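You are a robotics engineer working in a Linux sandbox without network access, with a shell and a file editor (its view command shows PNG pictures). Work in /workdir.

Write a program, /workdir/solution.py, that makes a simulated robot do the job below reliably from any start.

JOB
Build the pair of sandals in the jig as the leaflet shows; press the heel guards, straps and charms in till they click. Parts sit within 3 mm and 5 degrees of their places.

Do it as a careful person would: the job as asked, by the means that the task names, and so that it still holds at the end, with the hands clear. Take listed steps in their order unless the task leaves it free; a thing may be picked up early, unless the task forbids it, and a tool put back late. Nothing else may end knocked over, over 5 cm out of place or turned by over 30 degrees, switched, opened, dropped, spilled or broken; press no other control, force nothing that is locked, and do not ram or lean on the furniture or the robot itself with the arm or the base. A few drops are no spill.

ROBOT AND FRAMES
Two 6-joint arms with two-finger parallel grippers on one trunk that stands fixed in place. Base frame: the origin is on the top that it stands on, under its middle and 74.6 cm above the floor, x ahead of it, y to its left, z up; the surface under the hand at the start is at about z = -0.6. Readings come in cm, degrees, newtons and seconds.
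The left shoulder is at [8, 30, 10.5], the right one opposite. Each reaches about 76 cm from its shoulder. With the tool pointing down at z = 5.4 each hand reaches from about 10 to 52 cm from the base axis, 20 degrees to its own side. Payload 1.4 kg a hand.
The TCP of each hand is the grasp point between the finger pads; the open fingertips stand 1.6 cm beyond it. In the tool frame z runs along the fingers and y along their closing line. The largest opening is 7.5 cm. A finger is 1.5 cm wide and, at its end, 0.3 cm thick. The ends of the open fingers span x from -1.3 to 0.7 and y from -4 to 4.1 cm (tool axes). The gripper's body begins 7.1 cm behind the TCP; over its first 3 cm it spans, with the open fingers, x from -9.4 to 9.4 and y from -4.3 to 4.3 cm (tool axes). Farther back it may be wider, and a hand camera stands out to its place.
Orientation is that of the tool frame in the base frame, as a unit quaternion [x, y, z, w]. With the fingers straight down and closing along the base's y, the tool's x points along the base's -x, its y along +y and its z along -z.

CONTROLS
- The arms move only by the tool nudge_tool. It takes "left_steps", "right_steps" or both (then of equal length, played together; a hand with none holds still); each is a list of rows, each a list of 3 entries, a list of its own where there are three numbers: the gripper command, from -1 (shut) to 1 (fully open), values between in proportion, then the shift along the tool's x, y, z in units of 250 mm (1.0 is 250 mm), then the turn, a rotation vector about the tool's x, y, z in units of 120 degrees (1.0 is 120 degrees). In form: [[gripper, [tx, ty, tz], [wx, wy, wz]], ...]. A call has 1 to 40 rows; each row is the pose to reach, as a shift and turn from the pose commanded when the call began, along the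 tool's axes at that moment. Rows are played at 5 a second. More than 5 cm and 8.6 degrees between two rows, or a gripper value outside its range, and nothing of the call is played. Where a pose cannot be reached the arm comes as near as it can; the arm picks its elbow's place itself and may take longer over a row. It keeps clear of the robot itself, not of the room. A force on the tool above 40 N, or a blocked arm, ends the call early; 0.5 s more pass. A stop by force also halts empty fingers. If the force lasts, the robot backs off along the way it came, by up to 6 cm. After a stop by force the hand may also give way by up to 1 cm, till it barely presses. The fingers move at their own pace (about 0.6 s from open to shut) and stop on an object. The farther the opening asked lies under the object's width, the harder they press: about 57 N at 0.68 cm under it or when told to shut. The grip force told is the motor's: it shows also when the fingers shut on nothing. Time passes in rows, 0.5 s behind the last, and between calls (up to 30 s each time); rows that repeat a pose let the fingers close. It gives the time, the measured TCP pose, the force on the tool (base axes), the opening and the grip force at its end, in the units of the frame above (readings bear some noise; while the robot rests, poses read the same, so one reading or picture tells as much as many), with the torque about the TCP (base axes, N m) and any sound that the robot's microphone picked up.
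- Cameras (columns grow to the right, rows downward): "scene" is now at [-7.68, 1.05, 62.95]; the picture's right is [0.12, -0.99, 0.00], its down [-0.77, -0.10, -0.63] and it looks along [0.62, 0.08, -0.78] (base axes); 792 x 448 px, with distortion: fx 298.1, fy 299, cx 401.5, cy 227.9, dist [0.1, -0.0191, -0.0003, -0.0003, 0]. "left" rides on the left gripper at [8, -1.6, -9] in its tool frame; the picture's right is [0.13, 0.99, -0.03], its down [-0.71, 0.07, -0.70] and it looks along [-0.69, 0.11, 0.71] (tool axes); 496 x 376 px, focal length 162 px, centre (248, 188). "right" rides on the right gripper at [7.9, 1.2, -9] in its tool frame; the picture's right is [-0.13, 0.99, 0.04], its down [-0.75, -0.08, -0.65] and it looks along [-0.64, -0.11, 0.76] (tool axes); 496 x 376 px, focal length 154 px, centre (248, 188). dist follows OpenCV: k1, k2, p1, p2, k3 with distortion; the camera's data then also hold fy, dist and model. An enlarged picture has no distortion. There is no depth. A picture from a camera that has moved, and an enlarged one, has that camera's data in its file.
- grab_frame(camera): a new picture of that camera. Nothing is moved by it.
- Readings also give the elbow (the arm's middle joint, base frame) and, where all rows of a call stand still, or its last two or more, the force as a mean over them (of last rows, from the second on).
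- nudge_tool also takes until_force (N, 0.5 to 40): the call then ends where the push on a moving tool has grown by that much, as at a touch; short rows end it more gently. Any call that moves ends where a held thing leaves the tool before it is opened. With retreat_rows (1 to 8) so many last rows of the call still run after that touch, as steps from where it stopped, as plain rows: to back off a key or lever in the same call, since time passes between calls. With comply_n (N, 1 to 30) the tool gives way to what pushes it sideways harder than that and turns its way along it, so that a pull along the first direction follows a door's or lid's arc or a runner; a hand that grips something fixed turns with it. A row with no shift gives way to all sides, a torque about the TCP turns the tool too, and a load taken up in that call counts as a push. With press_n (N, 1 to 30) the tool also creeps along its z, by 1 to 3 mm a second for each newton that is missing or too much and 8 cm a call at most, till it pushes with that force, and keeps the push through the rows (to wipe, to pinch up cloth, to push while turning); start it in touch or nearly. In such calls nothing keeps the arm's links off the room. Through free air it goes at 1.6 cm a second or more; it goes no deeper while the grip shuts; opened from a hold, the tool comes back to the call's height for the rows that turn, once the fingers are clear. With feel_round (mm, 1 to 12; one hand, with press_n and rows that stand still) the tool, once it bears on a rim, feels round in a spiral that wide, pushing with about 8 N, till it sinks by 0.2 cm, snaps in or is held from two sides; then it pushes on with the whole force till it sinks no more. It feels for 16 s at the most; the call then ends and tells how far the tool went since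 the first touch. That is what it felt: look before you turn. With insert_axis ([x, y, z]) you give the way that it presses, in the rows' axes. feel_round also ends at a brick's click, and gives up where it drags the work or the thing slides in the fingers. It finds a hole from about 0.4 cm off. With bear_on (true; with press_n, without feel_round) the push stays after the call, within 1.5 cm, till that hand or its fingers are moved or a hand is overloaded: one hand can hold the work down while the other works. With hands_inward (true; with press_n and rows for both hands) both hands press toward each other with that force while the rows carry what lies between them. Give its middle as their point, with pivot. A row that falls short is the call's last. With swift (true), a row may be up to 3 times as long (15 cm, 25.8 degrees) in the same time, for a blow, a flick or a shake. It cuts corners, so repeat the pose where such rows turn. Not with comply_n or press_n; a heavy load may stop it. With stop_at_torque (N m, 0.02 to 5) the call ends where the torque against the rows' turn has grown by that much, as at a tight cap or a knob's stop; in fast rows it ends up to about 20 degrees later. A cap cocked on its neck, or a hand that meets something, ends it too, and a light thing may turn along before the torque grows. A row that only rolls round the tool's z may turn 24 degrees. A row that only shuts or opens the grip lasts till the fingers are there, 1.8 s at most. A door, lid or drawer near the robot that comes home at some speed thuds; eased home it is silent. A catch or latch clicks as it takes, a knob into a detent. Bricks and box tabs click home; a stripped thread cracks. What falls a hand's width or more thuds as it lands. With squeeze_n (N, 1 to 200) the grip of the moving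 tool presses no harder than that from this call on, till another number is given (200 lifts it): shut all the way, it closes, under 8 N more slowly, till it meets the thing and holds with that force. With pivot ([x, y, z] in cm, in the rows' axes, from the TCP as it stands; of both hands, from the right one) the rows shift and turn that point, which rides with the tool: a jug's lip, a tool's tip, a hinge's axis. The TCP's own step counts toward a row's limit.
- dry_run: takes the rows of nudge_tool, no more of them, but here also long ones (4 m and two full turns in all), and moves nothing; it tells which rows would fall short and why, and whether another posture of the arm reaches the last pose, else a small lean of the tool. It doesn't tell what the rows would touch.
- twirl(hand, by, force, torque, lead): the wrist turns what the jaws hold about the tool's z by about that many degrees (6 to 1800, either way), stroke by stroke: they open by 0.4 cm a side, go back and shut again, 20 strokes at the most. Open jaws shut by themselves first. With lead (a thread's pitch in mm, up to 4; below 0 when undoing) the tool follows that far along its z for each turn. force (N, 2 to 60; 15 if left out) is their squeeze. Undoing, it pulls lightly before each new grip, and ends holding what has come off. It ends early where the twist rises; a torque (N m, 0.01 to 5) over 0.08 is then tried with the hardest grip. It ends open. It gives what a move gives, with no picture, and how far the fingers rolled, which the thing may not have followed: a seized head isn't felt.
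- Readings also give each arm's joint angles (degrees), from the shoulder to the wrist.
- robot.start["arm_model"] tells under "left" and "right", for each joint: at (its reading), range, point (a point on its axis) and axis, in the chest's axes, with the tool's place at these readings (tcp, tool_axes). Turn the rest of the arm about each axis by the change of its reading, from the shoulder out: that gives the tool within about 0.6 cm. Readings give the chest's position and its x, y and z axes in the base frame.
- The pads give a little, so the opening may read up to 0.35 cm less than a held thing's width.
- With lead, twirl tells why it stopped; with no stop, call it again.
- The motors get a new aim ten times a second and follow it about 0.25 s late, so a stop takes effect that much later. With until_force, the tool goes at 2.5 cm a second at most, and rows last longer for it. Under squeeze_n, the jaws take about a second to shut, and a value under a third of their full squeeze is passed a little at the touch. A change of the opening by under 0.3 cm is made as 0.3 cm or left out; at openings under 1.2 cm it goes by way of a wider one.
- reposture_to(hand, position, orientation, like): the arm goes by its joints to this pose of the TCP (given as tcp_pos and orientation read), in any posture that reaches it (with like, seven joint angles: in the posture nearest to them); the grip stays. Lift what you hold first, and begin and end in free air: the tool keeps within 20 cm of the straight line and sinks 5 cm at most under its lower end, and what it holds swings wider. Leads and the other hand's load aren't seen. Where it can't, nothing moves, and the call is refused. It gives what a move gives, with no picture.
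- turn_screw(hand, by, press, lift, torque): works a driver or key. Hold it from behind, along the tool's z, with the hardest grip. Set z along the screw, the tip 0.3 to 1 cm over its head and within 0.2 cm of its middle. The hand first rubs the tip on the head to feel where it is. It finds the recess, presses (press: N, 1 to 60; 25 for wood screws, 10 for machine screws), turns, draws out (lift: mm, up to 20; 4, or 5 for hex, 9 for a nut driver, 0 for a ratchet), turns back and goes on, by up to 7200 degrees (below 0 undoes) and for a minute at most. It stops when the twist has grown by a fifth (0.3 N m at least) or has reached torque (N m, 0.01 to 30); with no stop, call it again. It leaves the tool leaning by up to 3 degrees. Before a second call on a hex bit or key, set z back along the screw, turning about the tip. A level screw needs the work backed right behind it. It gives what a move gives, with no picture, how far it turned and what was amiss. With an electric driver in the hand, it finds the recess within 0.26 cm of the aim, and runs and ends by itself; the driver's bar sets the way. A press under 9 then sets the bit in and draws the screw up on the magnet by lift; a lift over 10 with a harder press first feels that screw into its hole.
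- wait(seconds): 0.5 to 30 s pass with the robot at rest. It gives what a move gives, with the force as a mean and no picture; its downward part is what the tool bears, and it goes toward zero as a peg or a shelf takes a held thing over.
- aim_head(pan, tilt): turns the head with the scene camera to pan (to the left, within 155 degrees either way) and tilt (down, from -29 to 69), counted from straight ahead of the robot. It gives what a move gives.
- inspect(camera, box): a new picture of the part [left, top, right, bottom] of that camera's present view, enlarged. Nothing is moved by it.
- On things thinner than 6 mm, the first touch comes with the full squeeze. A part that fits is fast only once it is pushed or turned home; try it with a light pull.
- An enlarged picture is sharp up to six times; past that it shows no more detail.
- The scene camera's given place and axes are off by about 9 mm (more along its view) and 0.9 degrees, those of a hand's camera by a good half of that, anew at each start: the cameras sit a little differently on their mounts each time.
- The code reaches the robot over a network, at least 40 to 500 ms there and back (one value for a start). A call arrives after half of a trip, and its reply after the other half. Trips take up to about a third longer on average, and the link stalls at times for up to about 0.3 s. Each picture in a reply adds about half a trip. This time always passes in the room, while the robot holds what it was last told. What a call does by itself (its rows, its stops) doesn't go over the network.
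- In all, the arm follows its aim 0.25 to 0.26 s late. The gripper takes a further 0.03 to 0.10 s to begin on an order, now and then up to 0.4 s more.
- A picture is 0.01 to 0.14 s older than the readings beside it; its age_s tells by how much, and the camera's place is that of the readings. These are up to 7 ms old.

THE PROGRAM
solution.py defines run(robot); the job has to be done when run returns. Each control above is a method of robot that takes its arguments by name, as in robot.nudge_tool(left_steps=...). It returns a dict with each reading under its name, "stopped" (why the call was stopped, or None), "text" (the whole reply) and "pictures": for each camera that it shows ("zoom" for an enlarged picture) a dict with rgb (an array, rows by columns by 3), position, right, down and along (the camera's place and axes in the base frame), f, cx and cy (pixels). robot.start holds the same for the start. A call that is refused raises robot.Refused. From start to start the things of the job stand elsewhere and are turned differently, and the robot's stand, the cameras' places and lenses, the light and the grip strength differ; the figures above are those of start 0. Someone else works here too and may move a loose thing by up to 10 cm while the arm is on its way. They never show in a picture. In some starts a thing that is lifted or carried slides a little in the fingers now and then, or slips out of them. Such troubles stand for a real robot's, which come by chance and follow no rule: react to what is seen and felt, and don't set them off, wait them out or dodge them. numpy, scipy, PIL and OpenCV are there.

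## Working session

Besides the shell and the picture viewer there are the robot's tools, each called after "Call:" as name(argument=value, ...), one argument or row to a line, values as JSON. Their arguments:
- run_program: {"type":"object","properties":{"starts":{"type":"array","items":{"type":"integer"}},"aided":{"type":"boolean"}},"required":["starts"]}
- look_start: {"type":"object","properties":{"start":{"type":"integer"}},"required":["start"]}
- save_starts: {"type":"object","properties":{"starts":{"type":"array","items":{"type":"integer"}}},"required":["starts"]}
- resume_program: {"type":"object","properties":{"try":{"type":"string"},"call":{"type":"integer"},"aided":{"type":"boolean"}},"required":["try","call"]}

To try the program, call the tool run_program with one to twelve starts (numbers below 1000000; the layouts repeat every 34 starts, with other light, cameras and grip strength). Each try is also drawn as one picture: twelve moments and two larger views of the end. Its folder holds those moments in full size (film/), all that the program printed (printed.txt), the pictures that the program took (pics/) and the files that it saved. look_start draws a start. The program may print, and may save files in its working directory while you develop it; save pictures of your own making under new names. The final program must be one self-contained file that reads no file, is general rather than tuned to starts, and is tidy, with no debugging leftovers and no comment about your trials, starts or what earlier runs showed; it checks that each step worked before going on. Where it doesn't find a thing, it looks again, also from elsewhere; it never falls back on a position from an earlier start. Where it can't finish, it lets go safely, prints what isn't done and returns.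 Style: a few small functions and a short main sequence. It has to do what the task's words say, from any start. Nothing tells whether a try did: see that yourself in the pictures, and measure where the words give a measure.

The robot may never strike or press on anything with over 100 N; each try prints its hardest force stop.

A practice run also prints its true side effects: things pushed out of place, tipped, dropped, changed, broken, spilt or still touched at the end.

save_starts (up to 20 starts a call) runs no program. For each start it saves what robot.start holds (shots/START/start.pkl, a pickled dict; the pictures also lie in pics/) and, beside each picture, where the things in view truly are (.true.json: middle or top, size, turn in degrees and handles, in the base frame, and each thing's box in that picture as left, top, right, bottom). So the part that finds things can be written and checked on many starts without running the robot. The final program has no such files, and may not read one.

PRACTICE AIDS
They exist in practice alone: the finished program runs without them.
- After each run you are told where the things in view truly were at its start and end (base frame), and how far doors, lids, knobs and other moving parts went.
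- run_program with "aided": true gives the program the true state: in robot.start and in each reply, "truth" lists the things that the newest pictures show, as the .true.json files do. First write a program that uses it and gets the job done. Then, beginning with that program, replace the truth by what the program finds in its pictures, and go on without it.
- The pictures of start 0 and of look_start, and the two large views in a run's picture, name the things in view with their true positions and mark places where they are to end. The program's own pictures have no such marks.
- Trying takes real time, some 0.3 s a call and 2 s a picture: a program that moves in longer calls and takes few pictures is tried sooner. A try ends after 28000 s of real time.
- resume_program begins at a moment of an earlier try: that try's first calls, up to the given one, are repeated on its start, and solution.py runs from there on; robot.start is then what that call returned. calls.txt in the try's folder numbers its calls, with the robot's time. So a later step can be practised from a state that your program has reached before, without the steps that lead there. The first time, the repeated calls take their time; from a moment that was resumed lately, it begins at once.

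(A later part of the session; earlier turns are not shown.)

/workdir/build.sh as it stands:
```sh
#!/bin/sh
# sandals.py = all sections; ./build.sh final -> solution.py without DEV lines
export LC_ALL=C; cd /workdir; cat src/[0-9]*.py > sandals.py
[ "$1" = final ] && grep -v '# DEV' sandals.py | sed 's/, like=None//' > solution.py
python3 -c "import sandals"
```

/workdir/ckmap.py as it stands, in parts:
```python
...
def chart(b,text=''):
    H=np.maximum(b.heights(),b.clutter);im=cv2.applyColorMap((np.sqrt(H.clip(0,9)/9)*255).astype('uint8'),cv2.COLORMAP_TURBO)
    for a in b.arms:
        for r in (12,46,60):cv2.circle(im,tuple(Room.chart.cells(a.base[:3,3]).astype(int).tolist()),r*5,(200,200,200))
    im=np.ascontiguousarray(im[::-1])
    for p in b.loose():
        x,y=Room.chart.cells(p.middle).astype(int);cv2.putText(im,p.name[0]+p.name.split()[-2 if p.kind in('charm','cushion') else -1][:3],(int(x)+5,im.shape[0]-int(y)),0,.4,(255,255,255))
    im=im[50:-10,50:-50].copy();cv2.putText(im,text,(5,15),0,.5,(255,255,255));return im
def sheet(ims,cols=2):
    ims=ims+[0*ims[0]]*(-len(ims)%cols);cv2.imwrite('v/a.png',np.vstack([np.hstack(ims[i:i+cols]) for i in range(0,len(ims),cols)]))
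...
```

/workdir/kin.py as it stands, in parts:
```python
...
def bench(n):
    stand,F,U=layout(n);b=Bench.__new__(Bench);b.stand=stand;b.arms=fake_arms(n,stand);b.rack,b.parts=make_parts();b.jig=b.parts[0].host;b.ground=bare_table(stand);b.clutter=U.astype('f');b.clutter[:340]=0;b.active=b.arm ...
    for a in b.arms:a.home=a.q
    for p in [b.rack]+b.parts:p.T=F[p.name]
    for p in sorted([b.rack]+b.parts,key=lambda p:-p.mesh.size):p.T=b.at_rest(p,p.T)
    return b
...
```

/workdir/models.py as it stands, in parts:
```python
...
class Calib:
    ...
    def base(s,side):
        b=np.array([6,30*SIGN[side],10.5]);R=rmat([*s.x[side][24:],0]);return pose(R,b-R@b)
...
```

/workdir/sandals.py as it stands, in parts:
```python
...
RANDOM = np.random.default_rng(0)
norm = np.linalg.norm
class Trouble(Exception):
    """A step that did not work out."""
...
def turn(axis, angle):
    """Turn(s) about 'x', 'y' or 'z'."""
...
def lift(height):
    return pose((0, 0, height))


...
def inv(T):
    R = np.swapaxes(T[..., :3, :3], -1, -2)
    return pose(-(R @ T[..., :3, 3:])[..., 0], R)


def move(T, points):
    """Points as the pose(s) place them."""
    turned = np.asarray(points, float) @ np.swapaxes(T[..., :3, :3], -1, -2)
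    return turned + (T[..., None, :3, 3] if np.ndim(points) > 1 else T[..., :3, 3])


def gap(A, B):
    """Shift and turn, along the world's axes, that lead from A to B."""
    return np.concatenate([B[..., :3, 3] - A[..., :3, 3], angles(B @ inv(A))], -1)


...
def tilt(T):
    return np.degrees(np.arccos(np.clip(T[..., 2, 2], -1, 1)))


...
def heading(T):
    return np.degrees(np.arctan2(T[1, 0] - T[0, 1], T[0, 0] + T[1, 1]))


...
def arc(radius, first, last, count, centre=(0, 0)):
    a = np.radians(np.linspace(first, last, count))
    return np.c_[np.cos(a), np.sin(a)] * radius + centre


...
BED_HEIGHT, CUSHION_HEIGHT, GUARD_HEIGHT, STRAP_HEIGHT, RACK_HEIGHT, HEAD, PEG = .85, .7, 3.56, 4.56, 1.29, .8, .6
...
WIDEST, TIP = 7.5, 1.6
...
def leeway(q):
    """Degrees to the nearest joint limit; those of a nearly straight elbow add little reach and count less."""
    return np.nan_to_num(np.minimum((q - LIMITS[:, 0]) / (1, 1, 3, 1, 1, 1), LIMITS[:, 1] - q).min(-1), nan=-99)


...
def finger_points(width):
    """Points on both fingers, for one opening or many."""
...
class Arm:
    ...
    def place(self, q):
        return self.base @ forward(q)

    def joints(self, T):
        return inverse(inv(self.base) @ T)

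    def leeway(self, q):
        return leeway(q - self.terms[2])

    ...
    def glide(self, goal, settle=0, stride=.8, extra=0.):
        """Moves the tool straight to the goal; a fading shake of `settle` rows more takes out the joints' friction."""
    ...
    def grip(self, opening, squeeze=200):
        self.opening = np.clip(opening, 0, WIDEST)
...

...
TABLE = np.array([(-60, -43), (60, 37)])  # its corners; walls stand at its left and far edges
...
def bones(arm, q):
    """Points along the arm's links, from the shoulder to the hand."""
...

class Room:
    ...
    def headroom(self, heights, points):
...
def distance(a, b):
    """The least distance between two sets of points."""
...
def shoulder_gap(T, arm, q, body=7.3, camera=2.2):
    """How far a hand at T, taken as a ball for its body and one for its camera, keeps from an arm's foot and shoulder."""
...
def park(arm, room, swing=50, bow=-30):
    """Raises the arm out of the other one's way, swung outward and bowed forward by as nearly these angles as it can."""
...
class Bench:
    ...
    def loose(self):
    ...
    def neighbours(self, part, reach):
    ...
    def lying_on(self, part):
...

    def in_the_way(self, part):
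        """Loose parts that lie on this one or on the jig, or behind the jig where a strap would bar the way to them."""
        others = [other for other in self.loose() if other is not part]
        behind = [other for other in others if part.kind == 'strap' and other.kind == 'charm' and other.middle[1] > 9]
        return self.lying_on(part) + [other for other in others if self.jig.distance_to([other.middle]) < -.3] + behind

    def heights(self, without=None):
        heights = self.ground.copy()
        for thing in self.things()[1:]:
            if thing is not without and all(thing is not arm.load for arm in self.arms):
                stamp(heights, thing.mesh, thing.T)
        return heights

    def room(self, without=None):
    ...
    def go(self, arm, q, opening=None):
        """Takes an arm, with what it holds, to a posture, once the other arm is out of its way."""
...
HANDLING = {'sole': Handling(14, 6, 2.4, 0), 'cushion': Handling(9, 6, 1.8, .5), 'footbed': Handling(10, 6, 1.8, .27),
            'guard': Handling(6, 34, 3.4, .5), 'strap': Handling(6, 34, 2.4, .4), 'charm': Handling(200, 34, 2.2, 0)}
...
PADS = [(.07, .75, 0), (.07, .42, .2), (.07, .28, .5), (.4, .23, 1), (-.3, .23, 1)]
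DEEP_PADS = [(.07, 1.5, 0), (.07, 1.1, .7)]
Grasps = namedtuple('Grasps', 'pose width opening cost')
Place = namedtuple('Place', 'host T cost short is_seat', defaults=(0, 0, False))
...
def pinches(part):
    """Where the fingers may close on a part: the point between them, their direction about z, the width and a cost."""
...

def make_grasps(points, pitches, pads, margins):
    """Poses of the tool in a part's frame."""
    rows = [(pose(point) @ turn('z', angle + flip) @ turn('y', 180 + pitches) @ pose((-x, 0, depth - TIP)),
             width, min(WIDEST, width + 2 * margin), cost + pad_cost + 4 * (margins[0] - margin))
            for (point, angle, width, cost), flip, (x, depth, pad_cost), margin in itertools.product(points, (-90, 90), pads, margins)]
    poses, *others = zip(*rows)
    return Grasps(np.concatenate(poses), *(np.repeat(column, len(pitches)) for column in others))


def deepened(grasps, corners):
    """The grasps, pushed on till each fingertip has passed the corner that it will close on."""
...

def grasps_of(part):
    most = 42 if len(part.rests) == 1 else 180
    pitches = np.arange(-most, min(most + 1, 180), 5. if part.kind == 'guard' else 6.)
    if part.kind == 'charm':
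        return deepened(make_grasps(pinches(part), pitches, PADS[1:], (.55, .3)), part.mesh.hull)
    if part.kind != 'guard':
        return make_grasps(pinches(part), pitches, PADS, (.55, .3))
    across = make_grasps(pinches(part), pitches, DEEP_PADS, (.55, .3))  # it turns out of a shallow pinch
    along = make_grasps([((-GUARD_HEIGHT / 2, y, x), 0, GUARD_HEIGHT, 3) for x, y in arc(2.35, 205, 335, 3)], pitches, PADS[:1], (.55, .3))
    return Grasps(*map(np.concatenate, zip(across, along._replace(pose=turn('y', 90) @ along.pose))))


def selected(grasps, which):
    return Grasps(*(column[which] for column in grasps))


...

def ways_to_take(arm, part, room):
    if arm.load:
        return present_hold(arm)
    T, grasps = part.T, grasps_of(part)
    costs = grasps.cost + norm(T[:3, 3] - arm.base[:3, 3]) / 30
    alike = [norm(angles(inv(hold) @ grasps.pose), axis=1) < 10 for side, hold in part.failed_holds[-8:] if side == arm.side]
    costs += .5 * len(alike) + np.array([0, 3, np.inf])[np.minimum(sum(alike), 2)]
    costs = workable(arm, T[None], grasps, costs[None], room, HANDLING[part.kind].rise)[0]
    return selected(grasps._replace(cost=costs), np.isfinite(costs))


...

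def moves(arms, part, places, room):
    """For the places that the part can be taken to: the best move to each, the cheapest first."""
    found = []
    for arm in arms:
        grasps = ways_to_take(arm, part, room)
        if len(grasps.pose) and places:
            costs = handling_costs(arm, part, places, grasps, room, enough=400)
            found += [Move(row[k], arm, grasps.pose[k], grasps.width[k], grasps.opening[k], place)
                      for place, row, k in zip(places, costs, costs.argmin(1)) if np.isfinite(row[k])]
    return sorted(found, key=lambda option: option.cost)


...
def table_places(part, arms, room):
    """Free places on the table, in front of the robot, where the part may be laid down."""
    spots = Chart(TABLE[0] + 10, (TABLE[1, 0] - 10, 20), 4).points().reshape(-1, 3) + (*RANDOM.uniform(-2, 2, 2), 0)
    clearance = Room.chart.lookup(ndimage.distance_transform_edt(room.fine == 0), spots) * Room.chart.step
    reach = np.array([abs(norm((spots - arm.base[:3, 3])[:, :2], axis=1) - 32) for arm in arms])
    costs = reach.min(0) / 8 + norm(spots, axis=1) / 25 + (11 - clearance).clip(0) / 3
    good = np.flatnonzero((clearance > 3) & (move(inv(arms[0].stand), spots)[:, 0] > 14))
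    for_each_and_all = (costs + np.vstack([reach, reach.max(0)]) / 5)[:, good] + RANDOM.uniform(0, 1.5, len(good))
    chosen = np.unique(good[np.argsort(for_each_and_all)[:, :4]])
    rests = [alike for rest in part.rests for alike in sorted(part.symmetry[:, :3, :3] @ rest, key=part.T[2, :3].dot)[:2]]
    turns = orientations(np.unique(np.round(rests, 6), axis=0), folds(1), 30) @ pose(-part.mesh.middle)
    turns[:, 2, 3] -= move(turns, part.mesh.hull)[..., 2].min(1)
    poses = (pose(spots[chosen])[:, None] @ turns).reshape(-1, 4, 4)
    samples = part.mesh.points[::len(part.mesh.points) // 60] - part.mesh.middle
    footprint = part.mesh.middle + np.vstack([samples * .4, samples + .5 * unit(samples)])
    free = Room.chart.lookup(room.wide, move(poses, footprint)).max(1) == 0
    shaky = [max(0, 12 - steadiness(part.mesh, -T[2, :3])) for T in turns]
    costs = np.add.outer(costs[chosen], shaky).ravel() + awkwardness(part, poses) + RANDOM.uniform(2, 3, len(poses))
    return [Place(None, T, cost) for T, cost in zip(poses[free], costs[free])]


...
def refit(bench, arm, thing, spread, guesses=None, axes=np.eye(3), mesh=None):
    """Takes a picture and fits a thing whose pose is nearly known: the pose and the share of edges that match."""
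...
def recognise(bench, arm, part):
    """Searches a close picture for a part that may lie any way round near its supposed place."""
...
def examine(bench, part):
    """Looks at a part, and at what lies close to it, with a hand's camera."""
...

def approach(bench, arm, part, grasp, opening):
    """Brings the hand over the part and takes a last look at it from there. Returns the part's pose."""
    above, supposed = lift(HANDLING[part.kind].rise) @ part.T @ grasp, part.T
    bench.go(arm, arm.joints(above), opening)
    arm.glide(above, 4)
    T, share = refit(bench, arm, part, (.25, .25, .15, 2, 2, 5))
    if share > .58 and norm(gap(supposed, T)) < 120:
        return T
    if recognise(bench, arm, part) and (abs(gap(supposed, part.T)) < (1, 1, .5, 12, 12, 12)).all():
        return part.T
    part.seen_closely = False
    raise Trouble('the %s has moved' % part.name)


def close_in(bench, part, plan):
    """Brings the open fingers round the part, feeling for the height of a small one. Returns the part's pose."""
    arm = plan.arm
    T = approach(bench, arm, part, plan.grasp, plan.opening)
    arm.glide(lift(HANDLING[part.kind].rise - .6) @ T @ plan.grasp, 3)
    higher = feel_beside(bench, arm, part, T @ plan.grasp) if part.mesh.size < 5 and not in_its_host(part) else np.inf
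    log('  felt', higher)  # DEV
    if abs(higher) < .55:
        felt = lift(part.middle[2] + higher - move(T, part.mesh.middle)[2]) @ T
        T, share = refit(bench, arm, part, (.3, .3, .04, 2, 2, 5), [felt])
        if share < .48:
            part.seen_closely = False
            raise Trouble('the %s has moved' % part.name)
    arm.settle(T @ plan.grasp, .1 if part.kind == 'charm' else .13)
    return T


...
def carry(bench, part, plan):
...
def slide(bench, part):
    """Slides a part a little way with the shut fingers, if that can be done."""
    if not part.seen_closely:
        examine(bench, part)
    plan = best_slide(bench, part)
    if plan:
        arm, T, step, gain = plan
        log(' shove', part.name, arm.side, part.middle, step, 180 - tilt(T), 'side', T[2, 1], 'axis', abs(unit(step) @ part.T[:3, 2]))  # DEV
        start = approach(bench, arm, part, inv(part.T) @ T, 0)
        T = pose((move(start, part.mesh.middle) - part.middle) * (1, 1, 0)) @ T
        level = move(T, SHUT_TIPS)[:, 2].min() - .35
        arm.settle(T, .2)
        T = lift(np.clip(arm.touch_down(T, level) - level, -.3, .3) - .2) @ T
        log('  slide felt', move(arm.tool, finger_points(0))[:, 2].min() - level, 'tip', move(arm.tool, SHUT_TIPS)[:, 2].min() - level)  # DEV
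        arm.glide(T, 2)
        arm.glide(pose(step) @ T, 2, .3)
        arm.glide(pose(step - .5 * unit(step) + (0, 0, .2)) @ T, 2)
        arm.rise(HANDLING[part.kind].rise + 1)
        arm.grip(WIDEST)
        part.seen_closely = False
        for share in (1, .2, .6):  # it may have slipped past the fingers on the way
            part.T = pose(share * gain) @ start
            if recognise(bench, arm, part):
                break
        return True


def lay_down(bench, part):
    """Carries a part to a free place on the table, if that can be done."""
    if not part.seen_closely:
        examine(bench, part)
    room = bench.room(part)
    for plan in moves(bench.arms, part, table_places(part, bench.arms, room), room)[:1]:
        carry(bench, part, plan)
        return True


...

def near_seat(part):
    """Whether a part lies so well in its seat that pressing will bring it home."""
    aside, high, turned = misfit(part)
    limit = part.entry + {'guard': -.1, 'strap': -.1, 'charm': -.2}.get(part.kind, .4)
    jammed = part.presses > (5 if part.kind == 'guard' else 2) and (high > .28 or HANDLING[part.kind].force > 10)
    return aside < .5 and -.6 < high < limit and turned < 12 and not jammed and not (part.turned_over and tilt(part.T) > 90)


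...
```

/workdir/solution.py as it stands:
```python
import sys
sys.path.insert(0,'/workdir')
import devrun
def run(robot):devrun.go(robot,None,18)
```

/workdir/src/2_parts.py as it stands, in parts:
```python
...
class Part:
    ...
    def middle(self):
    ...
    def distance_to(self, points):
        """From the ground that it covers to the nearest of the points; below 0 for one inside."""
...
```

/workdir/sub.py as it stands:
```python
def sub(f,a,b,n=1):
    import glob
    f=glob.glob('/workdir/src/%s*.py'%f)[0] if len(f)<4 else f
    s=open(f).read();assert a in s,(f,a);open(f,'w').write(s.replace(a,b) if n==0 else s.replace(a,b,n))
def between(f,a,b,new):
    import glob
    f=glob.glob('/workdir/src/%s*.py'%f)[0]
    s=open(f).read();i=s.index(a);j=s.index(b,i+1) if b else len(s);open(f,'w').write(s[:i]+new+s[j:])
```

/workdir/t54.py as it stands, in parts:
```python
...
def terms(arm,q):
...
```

```bash
cd /workdir && export OPENBLAS_NUM_THREADS=1 && cat ckmap.py | head -40; ./R 053 | grep "237\|229\|225" | cut -c1-900; W=170 ./L 053_start237 "SLANT\|look_over" | grep -n "orange strap" | head -20
```

```text
"""ckmap.py run call [run call ...] -> v/a.png height maps"""
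import sys,glob
from devrun import *
def near(run,call):
    c=[int(f[-8:-4]) for f in glob.glob(f'/workdir/runs/{run}/ck*.pkl')];return loadck(run,min(c,key=lambda x:abs(x-int(call))))
def chart(b,text=''):
    H=np.maximum(b.heights(),b.clutter);im=cv2.applyColorMap((np.sqrt(H.clip(0,9)/9)*255).astype('uint8'),cv2.COLORMAP_TURBO)
    for a in b.arms:
        for r in (12,46,60):cv2.circle(im,tuple(Room.chart.cells(a.base[:3,3]).astype(int).tolist()),r*5,(200,200,200))
    im=np.ascontiguousarray(im[::-1])
    for p in b.loose():
        x,y=Room.chart.cells(p.middle).astype(int);cv2.putText(im,p.name[0]+p.name.split()[-2 if p.kind in('charm','cushion') else -1][:3],(int(x)+5,im.shape[0]-int(y)),0,.4,(255,255,255))
    im=im[50:-10,50:-50].copy();cv2.putText(im,text,(5,15),0,.5,(255,255,255));return im
def sheet(ims,cols=2):
    ims=ims+[0*ims[0]]*(-len(ims)%cols);cv2.imwrite('v/a.png',np.vstack([np.hstack(ims[i:i+cols]) for i in range(0,len(ims),cols)]))
if __name__=='__main__':
    a=sys.argv[1:];sheet([chart(near(r,c),r+' '+c) for r,c in zip(a[::2],a[1::2])])
225 1068 O|||||rrou <gone@289>lD.mm||||ogua aaaD...<entry@515>|lfoo mm|ogua D.mmF|lfoo m|ogua aa<sit@616>laaD.mm|lfoo mm|tgua aD...<entry@772>|rfoo m|tgua <gone@795>laD.mm|rfoo m|ostr aSSS<nohand@956><nohand@960><nohand@962><nohand@964><nohand@967><nohand@969><nohand@971><nohand@974><nohand@976><nohand@978><nohand@981><nohand@983><nohand@985><nohand@988><nohand@990><nohand@992><nohand@995><nohand@997><nohand@999><nohand@1002><nohand@1004> GAVE@1004 |tstr <nohand@1006><nohand@1008><nohand@1010><nohand@1012><nohand@1015><nohand@1017><nohand@1019><nohand@1022><nohand@1024><nohand@1026><nohand@1029><nohand@1031><nohand@1033><nohand@1036><nohand@1038><nohand@1040><nohand@1043><nohand@1045><nohand@1047><nohand@1050><nohand@1052><nohand@1054><nohand@1057><nohand@1059><nohand@1061><nohand@1064><nohand@1066><nohand@1068>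 GAVE@1068 
226 1229 O||||lsqu D<short@267>D<short@274>D<short@285>a<short@292>a<short@302>S<short@308>SD<way@332>D.mmm||rsqu D<moved@413><gone@423>llllD.m||||lfoo m||rfoo m|ostr aaD...mm||wclo aa<moved@863>aaa<reach@917>aa.D<sit@979>D.m||ysta D....mm|||
229 1568 O||rsol a<moved@182><gone@188>laD.m|||||lfoo aD..mmm<seat@415>m||ogua aaD.mm|lfoo m|tgua aaD..mmF|rfoo mmm|tgua aaD.mm|rfoo m|ostr aaaSS<moved@812><gone@824>|gdia l<gone@838>l35<unseen@967>l|ostr <gone@991>|pflo l<gone@1003>l35<unseen@1133>l|ostr S<nohand@1164><nohand@1168><nohand@1170><nohand@1172><nohand@1175><nohand@1177><nohand@1179><nohand@1182><nohand@1184><nohand@1186><nohand@1189><nohand@1191><nohand@1193><nohand@1196><nohand@1198><nohand@1200><nohand@1203> GAVE@1203 |tstr <nohand@1206><nohand@1208><nohand@1210>S<moved@1217><gone@1229>|gdia l<gone@1241>l35<unseen@1371>l<gone@1384>l35<unseen@1513> GAVE@1513 |tstr <nohand@1516><nohand@1519><nohand@1521><nohand@1523><nohand@1526><nohand@1528><nohand@1530><nohand@1533><nohand@1535><nohand@1537><nohand@1540><nohand@1542><nohand@1544><nohand@1547><nohand@1549><nohand@1551><nohand@1554><nohand@1556><nohand@1558><nohand@1561><no
237 908 O||rsol D<moved@169><gone@176>lD.m||||rsqu D....m|||ogua aaD.mm|lfoo m||rfoo m|ostr SS<moved@560>SSaaaa<nohand@684><nohand@686><nohand@690><nohand@695><nohand@697><nohand@701><nohand@703><nohand@708><nohand@710><nohand@714><nohand@719><nohand@721><nohand@725><nohand@730><nohand@732> GAVE@732 ||||
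7:108 rec orange strap .86 [-.05 .12 -.08 .04 .17 .18] tilt .4 low -.06 
227:530 == orange strap real 1064 cpu 56
228:532 rec orange strap .88 [.03 .15 .05 1.22 .85 -.32] tilt 1.48 low -.04 
235:553 rec orange strap 1.02 [-.05 -. -.1 .13 .03 .2] tilt .13 low -.11 
239:560 TROUBLE orange strap the white cloud has moved
240:562 rec orange strap .84 [-.01 .03 -.1 1.2 .9 -.17] tilt 1.5 low -.19 
246:578 rec orange strap .84 [-.14 . .05 1. .88 .37] tilt 1.33 low -.03 
252:599 rec orange strap 1.02 [-.04 .11 -.01 .28 .13 -.09] tilt .3 low -.03 
260:618 rec orange strap .89 [.05 .02 .11 .47 .66 .49] tilt .81 low .07 
269:641 rec orange strap .85 [-.1 -.08 .03 1.08 .75 -.7] tilt 1.31 low -.05 
277:661 rec orange strap 1.0 [.09 .01 -.18 .02 .18 .07] tilt .18 low -.19 
286:684 rec orange strap .84 [-.04 .1 .03 .98 .81 .06] tilt 1.27 low -.04 
287:684 TROUBLE orange strap no hand gets at the orange strap
288:686 rec orange strap .84 [-.08 . .01 .93 .78 .07] tilt 1.22 low -.06 
289:686 TROUBLE orange strap no hand gets at the orange strap
290:690 rec orange strap 1.0 [.03 .08 -.03 .21 -.02 .] tilt .21 low -.04 
291:690 TROUBLE orange strap no hand gets at the orange strap
292:695 rec orange strap .85 [-. -.03 .03 .92 .69 -.06] tilt 1.15 low -.04 
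293:695 TROUBLE orange strap no hand gets at the orange strap
294:697 rec orange strap .85 [-.07 .01 . .9 .81 .11] tilt 1.21 low -.07 
```

```bash
cd /workdir && export OPENBLAS_NUM_THREADS=1 && cat > e.py <<'E'
from sub import *
between('8_','def grasps_of(part):','def selected(','''def endways(grasps):
    """The grasps, turned so that they close along the part's z."""
    return grasps._replace(pose=turn('y', 90) @ grasps.pose)


def grasps_of(part, roll=0):
    """The ways to hold a part, with the hand tipped toward one of its fingers by the roll."""
    most = 42 if len(part.rests) == 1 else 180
    pitches = np.arange(-most, min(most + 1, 180), 5. if part.kind == 'guard' else 6.)
    sets = [make_grasps(pinches(part), pitches, {'charm': PADS[1:], 'guard': DEEP_PADS}.get(part.kind, PADS))]
    if part.kind == 'charm':
        sets.append(endways(make_grasps([(((PEG - HEAD) / 2, 0, 0), 0, HEAD + PEG, 4)], pitches, PADS[:3])))
    if part.kind == 'guard':
        sets.append(endways(make_grasps([((-GUARD_HEIGHT / 2, y, x), 0, GUARD_HEIGHT, 3) for x, y in arc(2.35, 205, 335, 3)], pitches, PADS[:1])))
    poses, width, opening, cost = map(np.concatenate, zip(*sets))
    poses = poses @ lift(TIP - .5) @ turn('x', roll) @ lift(.5 - TIP)
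    if part.kind == 'charm':
        return deepened(Grasps(poses, width, opening, cost), part.mesh.hull)
    return Grasps(poses, width * np.cos(np.radians(roll)), opening, cost)


''')
sub('8_',"def make_grasps(points, pitches, pads, margins):","def make_grasps(points, pitches, pads, margins=(.55, .3)):")
sub('8_',"DEEP_PADS = [(.07, 1.5, 0), (.07, 1.1, .7)]","DEEP_PADS = [(.07, 1.5, 0), (.07, 1.1, .7)]  # a heel guard turns out of a shallow pinch")
sub('8_',"def ways_to_take(arm, part, room):","def ways_to_take(arm, part, room, roll=0):")
sub('8_',"T, grasps = part.T, grasps_of(part)\n","T, grasps = part.T, grasps_of(part, roll)\n")
sub('8_',"def moves(arms, part, places, room):","def moves(arms, part, places, room, roll=0):")
sub('8_',"        grasps = ways_to_take(arm, part, room)\n","        grasps = ways_to_take(arm, part, room, roll)\n")
E
python3 e.py && ./build.sh && cat > t75.py <<'E'
import sys
args=[int(a) for a in sys.argv[1:]];sys.argv=sys.argv[:1]
from kin import *
def count(b,p,room,roll=0):
    return sum(len(ways_to_take(a,p,room,roll).pose) for a in b.arms)
for n in args:
    b=bench(n);out=[]
    for a in b.arms:park(a,b.room())
    for p in b.parts:
        if count(b,p,b.room(p)):continue
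        keep=[(o,o.T) for o in b.parts if o is not p]
        for o,_ in keep:o.T=None
        bare=b.room(p)
        for o,T in keep:o.T=T
        if count(b,p,bare):continue
        r=[int(sum(count(b,p,bare,s*k) for s in (-1,1))) for k in (8,16,24)]
        a=min(b.arms,key=lambda a:norm(p.middle-a.base[:3,3]));v=move(inv(a.base),p.middle)
        out.append('%s t%.0f (%.0f,%.0f) r%.0f a%.0f %s'%(p.name.replace(' charm','').replace(' cushion',''),tilt(p.T),*p.middle[:2],norm(v[:2]),np.degrees(np.arctan2(v[1],v[0])),r))
    if out:print(n,' | '.join(out),flush=True)
E
(python3 t75.py 0 1 4 11 16 18 19 > /tmp/a.txt & python3 t75.py 20 21 25 29 30 32 33 > /tmp/b.txt; wait); cat /tmp/a.txt /tmp/b.txt
cat > t80.py <<'E'
import sys
args=[int(a) for a in sys.argv[1:]];sys.argv=sys.argv[:1]
from kin import *
from ckmap import chart,sheet
sheet([chart(bench(n),str(n)) for n in args])
E
python3 t80.py 33 1 18 30
```

```text
0 right footbed t0 (24,20) r53 a4 [20, 0, 0] | teal strap t0 (28,-22) r11 a-10 [84, 139, 224]
1 right footbed t0 (22,-31) r17 a113 [0, 0, 0] | white cloud t90 (2,-1) r38 a-48 [0, 0, 0]
4 right round t0 (-10,-18) r10 a26 [7, 0, 0] | white cloud t90 (-7,12) r39 a8 [0, 0, 0]
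11 teal heel guard t90 (9,23) r63 a-25 [2, 4, 0]
18 teal heel guard t90 (28,-30) r10 a162 [0, 0, 0]
19 teal heel guard t90 (-1,27) r59 a-20 [1, 18, 14]
21 green diamond t0 (-9,24) r50 a-15 [0, 25, 47]
25 green diamond t90 (7,12) r52 a-31 [0, 0, 0] | purple flower t46 (5,12) r51 a-29 [0, 0, 7]
29 white cloud t90 (5,26) r58 a12 [0, 0, 0]
30 right sole t7 (3,14) r48 a-21 [428, 744, 258] | left square t0 (-3,-26) r7 a-32 [0, 0, 0] | teal heel guard t90 (-9,22) r56 a-7 [2, 0, 1] | white cloud t90 (4,22) r56 a-20 [0, 0, 0]
32 yellow star t0 (5,27) r63 a-21 [0, 0, 103]
33 orange strap t0 (3,28) r63 a19 [0, 0, 0] | white cloud t90 (3,21) r57 a23 [0, 0, 0]
```

View /workdir/v/a.png

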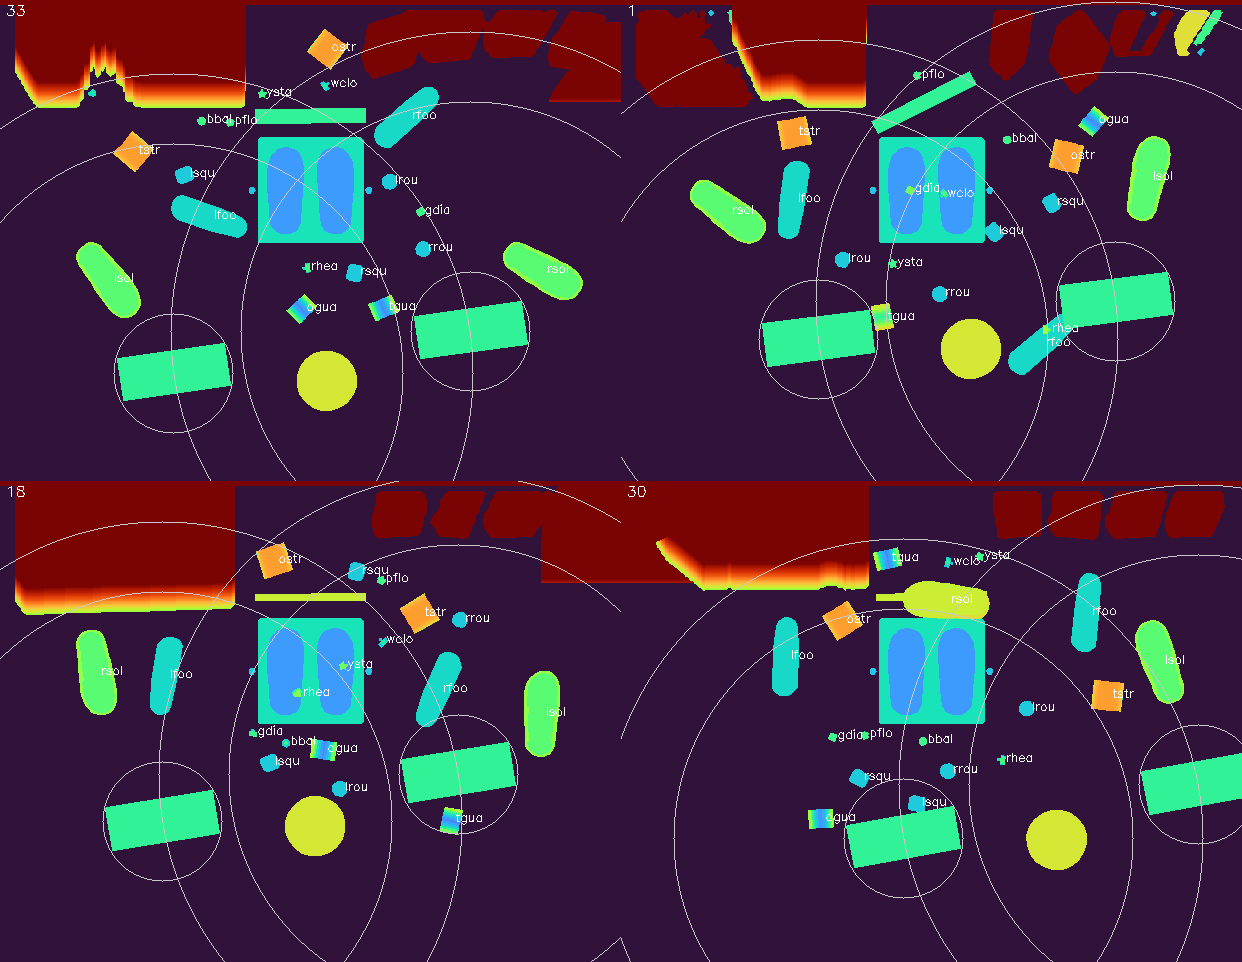

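```bash
cd /workdir && export OPENBLAS_NUM_THREADS=1 && cat > t81.py <<'E'
"""t81.py layout idx : best margins per constraint"""
import sys
args=[int(a) for a in sys.argv[1:]];sys.argv=sys.argv[:1]
from kin import *
def spares(arm,q,room):
    other, T, read = arm.other, arm.place(q), q - arm.terms[2]
    links, hand = bones(arm, q), move(T, BODY_CORNERS)
    trunk = move(arm.stand, np.linspace((0, 0, 0), (-7, 0, 60), 13))
    other_hand = move(other.place(other.home), HAND_BALLS)
    others = np.vstack([bones(other, other.home), trunk, other_hand])
    wrist = move(inv(arm.base), links[..., -1:, :])[..., 0, :2]
    plate = norm((abs(move(inv(arm.base @ lift(-10.5)), hand)) - (4.5, 11, 1.5)).clip(0), axis=-1).min(-1)
    return np.array([arm.leeway(q) - 2.3, norm(wrist, axis=-1) - 5.5, plate - 1.5, room.headroom(room.vast, links[..., 1:, :]) - 4,
             distance(links, others) - 11.5, distance(hand, others[2:]) - 6.5, distance(move(T, HAND_BALLS), other_hand) - 16.5,
             shoulder_gap(T, other, other.home) - .3, shoulder_gap(T, arm, q, 6.4, 3.4), shoulder_gap(arm.place(read), arm, read)])-.7
N='lee wrist plate vast links hand ohand oshoulder sh1 sh2 fing body'.split()
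def why(b,p,g,tag=''):
    room=b.room(p)
    for a in b.arms:
        T=p.T@g.pose;q=a.joints(np.array([T,lift(HANDLING[p.kind].rise)@T]));ok=(a.leeway(q).min(0)>-5)&(T[:,2,2]<-.3)
        ok&=room.headroom(room.wide,move(T,BODY_CORNERS))>-3
        k=np.flatnonzero(ok)[:4000]
        if not len(k):print(tag,a.side,'no ik');continue
        T,q=T[k],q[:,k]
        s=np.vstack([spares(a,q,room).min(1),(room.headroom(room.fine,move(T,finger_points(g.opening[k])))-.04)*5,(room.headroom(room.wide,move(T,BODY))-.24)*2])
        for i in np.argsort(-s.clip(None,0).sum(0))[:2]:
            print(tag,a.side,len(k),'lean %.0f side %.2f w%.1f'%(180-tilt(T[i]),T[i,2,1],g.width[k[i]]),q[0,i].round(),{n:round(float(v),1) for n,v in zip(N,s[:,i]) if v<0})
if __name__=='__main__':
  for n,i in zip(args[::2],args[1::2]):
    b=bench(n);p=b.parts[i];print(n,p.name,heading(p.T))
    for a in b.arms:park(a,b.room())
    for o in b.parts:
        if o is not p:o.T=None
    for roll in (0,-16,16) if len(p.rests)>1 else (0,):why(b,p,grasps_of(p,roll),roll)
E
python3 t81.py 33 10 1 7 1 16 18 9
```

```text
33 orange strap 143.17966266025363
0 left 2 lean 60 side 0.00 w5.8 [-31.  72.  32.  18.  12.   7.] {'lee': -3.0, 'body': -5.7}
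0 left 2 lean 60 side 0.00 w5.8 [-31.  72.  32.  18.  12.   7.] {'lee': -3.0, 'body': -5.7}
0 right no ik
-16 left no ik
-16 right 20 lean 50 side 0.18 w5.6 [26. 62. 41. 40. 35. 52.] {'body': -2.2}
-16 right 20 lean 50 side 0.18 w5.6 [26. 62. 41. 40. 35. 52.] {'body': -2.2}
16 left no ik
16 right 50 lean 34 side -0.24 w5.6 [  29.   64.   42.   49.   22. -115.] {'lee': -0.2}
16 right 50 lean 34 side -0.24 w5.6 [  29.   64.   42.   49.   22. -115.] {'lee': -0.2}
1 right footbed 130.94360727257555
0 left 384 lean 6 side 0.00 w4.9 [-95.  51.  58.  76.   5. -39.] {'links': -5.0, 'hand': -4.8}
0 left 384 lean 6 side 0.00 w4.9 [-95.  51.  58.  76.   5. -39.] {'links': -5.0, 'hand': -4.8}
0 right 616 lean 18 side -0.00 w4.9 [113. -18. 144.  36.  -4. -10.] {'links': -0.1, 'hand': -3.7, 'sh1': -0.5}
0 right 616 lean 18 side -0.00 w4.9 [113. -18. 144.  36.  -4. -10.] {'links': -0.1, 'hand': -3.7, 'sh1': -0.5}
1 red heart charm 89.95072557612387
0 left 1702 lean 18 side 0.00 w1.4 [-83.  52.  58.  75.  19. -75.] {'oshoulder': -1.9}
0 left 1702 lean 18 side 0.00 w1.4 [-83.  52.  58.  75.  19. -75.] {'oshoulder': -1.9}
0 right 4000 lean 46 side -0.71 w1.4 [135.  12. 128.  69.  35.  57.] {}
0 right 4000 lean 48 side -0.71 w1.4 [139.  10. 132.  67.  39.  59.] {}
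-16 left 1488 lean 44 side 0.20 w1.4 [-84.  35.  88.  48.  45.  93.] {}
-16 left 1488 lean 44 side 0.20 w1.4 [-84.  35.  88.  48.  45.  93.] {}
-16 right 4000 lean 49 side -0.74 w1.5 [140.  12. 131.  68.  38.  55.] {}
-16 right 4000 lean 48 side -0.73 w1.5 [136.  15. 128.  70.  35.  56.] {}
16 left 1710 lean 17 side -0.27 w1.4 [-86.  32.  91.  43.  10. -81.] {'links': -0.2, 'oshoulder': -0.1}
16 left 1710 lean 17 side -0.27 w1.4 [-86.  32.  91.  43.  10. -81.] {'links': -0.2, 'oshoulder': -0.1}
16 right 4000 lean 65 side 0.91 w1.5 [ 63.  34. 123.  78. -46. -61.] {}
16 right 4000 lean 65 side 0.91 w1.5 [ 63.  33. 124.  78. -46. -61.] {}
18 teal heel guard 84.10820370683682
0 left 128 lean 45 side 0.12 w4.9 [-98.  38.  86.  11.   5.  14.] {'links': -7.0, 'hand': -1.8, 'oshoulder': -2.6}
0 left 128 lean 45 side 0.12 w4.9 [-98.  38.  86.  11.   5.  14.] {'links': -7.0, 'hand': -1.8, 'oshoulder': -2.6}
0 right 456 lean 26 side -0.12 w4.9 [111.  -8. 146.  65. -13.  41.] {'sh1': -1.1, 'sh2': -2.0}
0 right 456 lean 26 side -0.12 w4.9 [111.  -8. 146.  65. -13.  41.] {'sh1': -1.1, 'sh2': -2.0}
-16 left 180 lean 35 side 0.23 w3.4 [-114.   58.   55.   49.  -30.   97.] {'links': -8.1, 'fing': -1.3}
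-16 left 180 lean 35 side 0.23 w3.4 [-114.   58.   55.   49.  -30.   97.] {'links': -8.1, 'fing': -1.6}
-16 right 480 lean 37 side 0.35 w4.7 [ 143.   -7.  141.   78.  -22. -114.] {'lee': -1.8, 'sh1': -0.7, 'sh2': -1.6, 'fing': -1.2}
-16 right 480 lean 41 side 0.34 w4.7 [ 145.   -7.  141.   78.  -27. -115.] {'lee': -2.6, 'sh1': -0.6, 'sh2': -1.5, 'fing': -1.0}
16 left 136 lean 45 side -0.08 w4.7 [-93.  43.  76.  21.  25.  19.] {'links': -4.1, 'hand': -1.5, 'oshoulder': -4.3}
16 left 136 lean 45 side -0.08 w4.7 [-93.  43.  76.  21.  25.  19.] {'links': -4.1, 'hand': -1.5, 'oshoulder': -4.3}
16 right 540 lean 27 side -0.38 w4.7 [128.  -2. 140.  69.  -2.  58.] {'sh2': -0.6, 'fing': -1.4}
16 right 540 lean 30 side -0.37 w4.7 [125.   1. 139.  69.  -4.  53.] {'links': -0.2, 'sh2': -0.4, 'fing': -1.4}
```

```bash
cd /workdir && export OPENBLAS_NUM_THREADS=1 && cat > e.py <<'E'
from sub import *
sub('8_','''def grasps_of(part, roll=0):
    """The ways to hold a part, with the hand tipped toward one of its fingers by the roll."""''','''def grasps_of(part, more_pinches=(), roll=0):''')
sub('8_',"sets = [make_grasps(pinches(part), pitches,","sets = [make_grasps([*pinches(part), *more_pinches], pitches,")
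sub('8_',"def selected(grasps, which):",'''def makeshift_grasps(part):
    """Sets of holds that will do to fetch a part: near its ends, or with the hand tipped toward one finger."""
    for roll in (0, 9, -9, 17, -17, 24, -24) if len(part.rests) > 1 else [0]:
        yield grasps_of(part, END_PINCHES.get(part.kind, []), roll)


def selected(grasps, which):''')
sub('8_',"Grasps = namedtuple(","""END_PINCHES = {'footbed': [((0, 5.3, .7), 0, 4.9, 2), ((0, -3.5, .7), 0, 4.55, 2)],
               'strap': [*(((x, 0, 3.3), 90, 5.6, abs(x)) for x in (-2.3, -1.3, 1.3, 2.3)), *(((0, y, 2.6), 0, 5.84, 4) for y in (-1.7, 1.7))]}
Grasps = namedtuple(""")
sub('8_',"def ways_to_take(arm, part, room, roll=0):","def ways_to_take(arm, part, room, grasps=None):")
sub('8_',"T, grasps = part.T, grasps_of(part, roll)\n","T, grasps = part.T, grasps or grasps_of(part)\n")
sub('8_',"def moves(arms, part, places, room, roll=0):","def moves(arms, part, places, room, holds=None):")
sub('8_',"ways_to_take(arm, part, room, roll)\n","ways_to_take(arm, part, room, holds)\n")
sub('8_',"(TABLE[1, 0] - 10, 20), 4)","(TABLE[1, 0] - 10, 6), 4)")
sub('8_',"+ (*RANDOM.uniform(-2, 2, 2), 0)\n    clearance","+ (*RANDOM.uniform(-3, 1, 2), 0)\n    clearance")
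between('9_','def lay_down(bench, part):','def near_seat(','''def lay_down(bench, part, holds=None):
    """Carries a part to a free place on the table, if that can be done."""
    if not part.seen_closely:
        examine(bench, part)
    room = bench.room(part)
    for plan in moves(bench.arms, part, table_places(part, bench.arms, room), room, holds)[:1]:
        carry(bench, part, plan)
        return True


def fetch(bench, part):
    """Lays a part down by a makeshift hold, unless it has kept slipping from the fingers where it lies."""
    return len(part.failed_holds) < 3 and any(lay_down(bench, part, holds) for holds in makeshift_grasps(part))


def set_aside(bench, part):
    """Moves a part to where there is more room; if no hand gets at it, a neighbour goes first."""
    near, further = bench.neighbours(part, 2), bench.neighbours(part, 13)
    ways = (lay_down, [part, *near]), (fetch, [part]), (slide, [part]), (lay_down, further), (fetch, further), (slide, further)
    if not any(way(bench, (bench.lying_on(one) or [one])[0]) for way, parts in ways for one in parts):
        part.failed_holds = []
        raise Trouble('no hand gets at the %s' % part.name)


''')
between('9_','def approach(bench, arm, part, grasp, opening):','def close_in(','''def approach(bench, arm, part, T, opening):
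    """Brings the hand over the pose and takes a last look at the part from there: its pose and the share of edges that match."""
    above = lift(HANDLING[part.kind].rise) @ T
    bench.go(arm, arm.joints(above), opening)
    arm.glide(above, 4)
    return refit(bench, arm, part, (.25, .25, .15, 2, 2, 5))


def still_there(bench, arm, part):
    """After a doubtful look: the part's pose, if it lies about as it did."""
    supposed = part.T
    if recognise(bench, arm, part) and (abs(gap(supposed, part.T)) < (1, 1, .5, 12, 12, 12)).all():
        return part.T
    part.seen_closely = False
    raise Trouble('the %s has moved' % part.name)


''')
sub('9_',"""    T = approach(bench, arm, part, plan.grasp, plan.opening)
""","""    T, share = approach(bench, arm, part, part.T @ plan.grasp, plan.opening)
    if share < .58 or norm(gap(part.T, T)) > 120:
        T = still_there(bench, arm, part)
""")
sub('9_',"""        start = approach(bench, arm, part, inv(part.T) @ T, 0)
""","""        start, share = approach(bench, arm, part, T, 0)
        start = start if share > .58 else part.T
""")
sub('9_',"""        arm.grip(WIDEST)
        part.seen_closely = False
""","""        arm.grip(WIDEST)
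        part.seen_closely, part.failed_holds = False, []
""")
between('7_','    def in_the_way(self, part):','    def heights(','''    def in_the_way(self, part):
        """Loose parts that lie on this one or on the jig, or behind the jig where the sandals would bar the way to them."""
        others = sorted((other for other in self.loose() if other is not part), key=lambda other: other.middle[1])
        behind = [other for other in others if abs(other.middle[0]) < 22 and other.middle[1] > (9 if other.kind == 'charm' else 19)]
        return self.lying_on(part) + [other for other in others if self.jig.distance_to([other.middle]) < -.3] + behind

''')
E
python3 e.py && ./build.sh && ./B 053 | cut -c1-150 | tail -20; ./K "33 21 25 19" "1 18 29 32"
```

```text
33 405 put  .32 [-.01 -.19 -.39 -.13 .32 -.03] left footbed left 3 sole  tilt 0 0 tool 18 18 pad  w 4 6
33 909 take  .24 [ .22 .03 -.05 -.01 -.27 -.17] red heart right 17 None  tilt 90 90 tool 6 6 pad  w 1 2
33 1058 put  .31 [ .18 .18 .09 .32 -.18 -.38] teal strap right 1 sole  tilt 0 0 tool 0 0 pad  w 5 6
34 185 take  .26 [-.23 -.12 -.12 .05 .06 .31] right sole left 1 jig  tilt 0 0 tool 0 0 pad  w 6 7
34 196 put  .23 [ .13 -.14 -.08 -.02 -.13 -.14] right sole left 1 jig  tilt 0 0 tool 0 0 pad  w 6 7
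34 841 take  .85 [ .35 .31 1.13 1.5 -.77 -.25] white cloud left 19 None  tilt 90 90 tool 30 30 pad  w 1 2
34 858 take  .55 [ .03 .19 .85 .74 -.37 -.09] white cloud left 23 None  tilt 90 90 tool 30 30 pad  w 1 2
34 873 take  .32 [-.02 -.17 -.44 -.37 .01 .01] white cloud left   31 side -0 axis 0
35 135 take  .26 [ .17 -.07 -.28 -.21 -.34 -.27] yellow star right 11 None  tilt 0 0 tool 6 6 pad  w 1 2
35 185 put  .25 [-. -.11 -.31 -.32 -.09 .02] left sole right 1 jig  tilt 0 0 tool 24 24 pad  w 6 7
35 421 take  .27 [ .11 .25 . .07 .11 -.13] right footbed right 3 sole  tilt 5 0 tool 5 0 pad  w 4 6
35 449 press  .29 [ .23 .07 -.27 -.51 -.26 -.33] right footbed right 3 sole  tilt 5 0 tool 5 0 pad  w 4 6
35 748 press  .24 [-.02 .22 .14 .26 .35 -.16] teal strap left 3 sole  tilt 0 0 tool 30 30 pad  w 5 6
36 200 put  .28 [ .08 -.17 -.26 -.3 -.45 .14] right sole right 7 jig  tilt 0 0 tool 42 42 pad  w 6 7
36 605 take  .28 [ .14 .16 .29 .1 .15 -.07] yellow star left   40 side 0 axis 0
36 643 take  .27 [ .12 .24 .09 .3 .21 -.05] orange strap left 4 sole  tilt 0 0 tool 36 36 pad  w 5 6
37 199 put  .25 [ .18 -.06 -.08 -.13 -.31 .26] right sole right 2 jig  tilt 0 0 tool 12 12 pad  w 6 7
37 585 take  .29 [.12 .19 .28 .41 .15 .07] white cloud right   28 side -0 axis 0
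37 651 take  .24 [-.16 -.09 -.24 -.16 .06 .22] yellow star left 13 None  tilt 0 0 tool 36 36 pad  w 1 2
37 773 put  .27 [-.1 -.21 .05 -.41 .24 -.11] teal strap left 2 sole  tilt 0 0 tool 30 30 pad  w 5 6
33 41s 33 moves [2 shove left sole]
21 34s 29 moves 
25 42s 32 moves [1 shove left sole] (orange strap no clear way for the right arm)
19 42s 32 moves 
1 51s 33 moves [1 shove left sole] FAIL right footbed: {'nohand it'} [1 shove right footbed]
18 48s 35 moves [2 shove teal guard]
29 32s 30 moves [1 shove left sole]
32 35s 30 moves 
```

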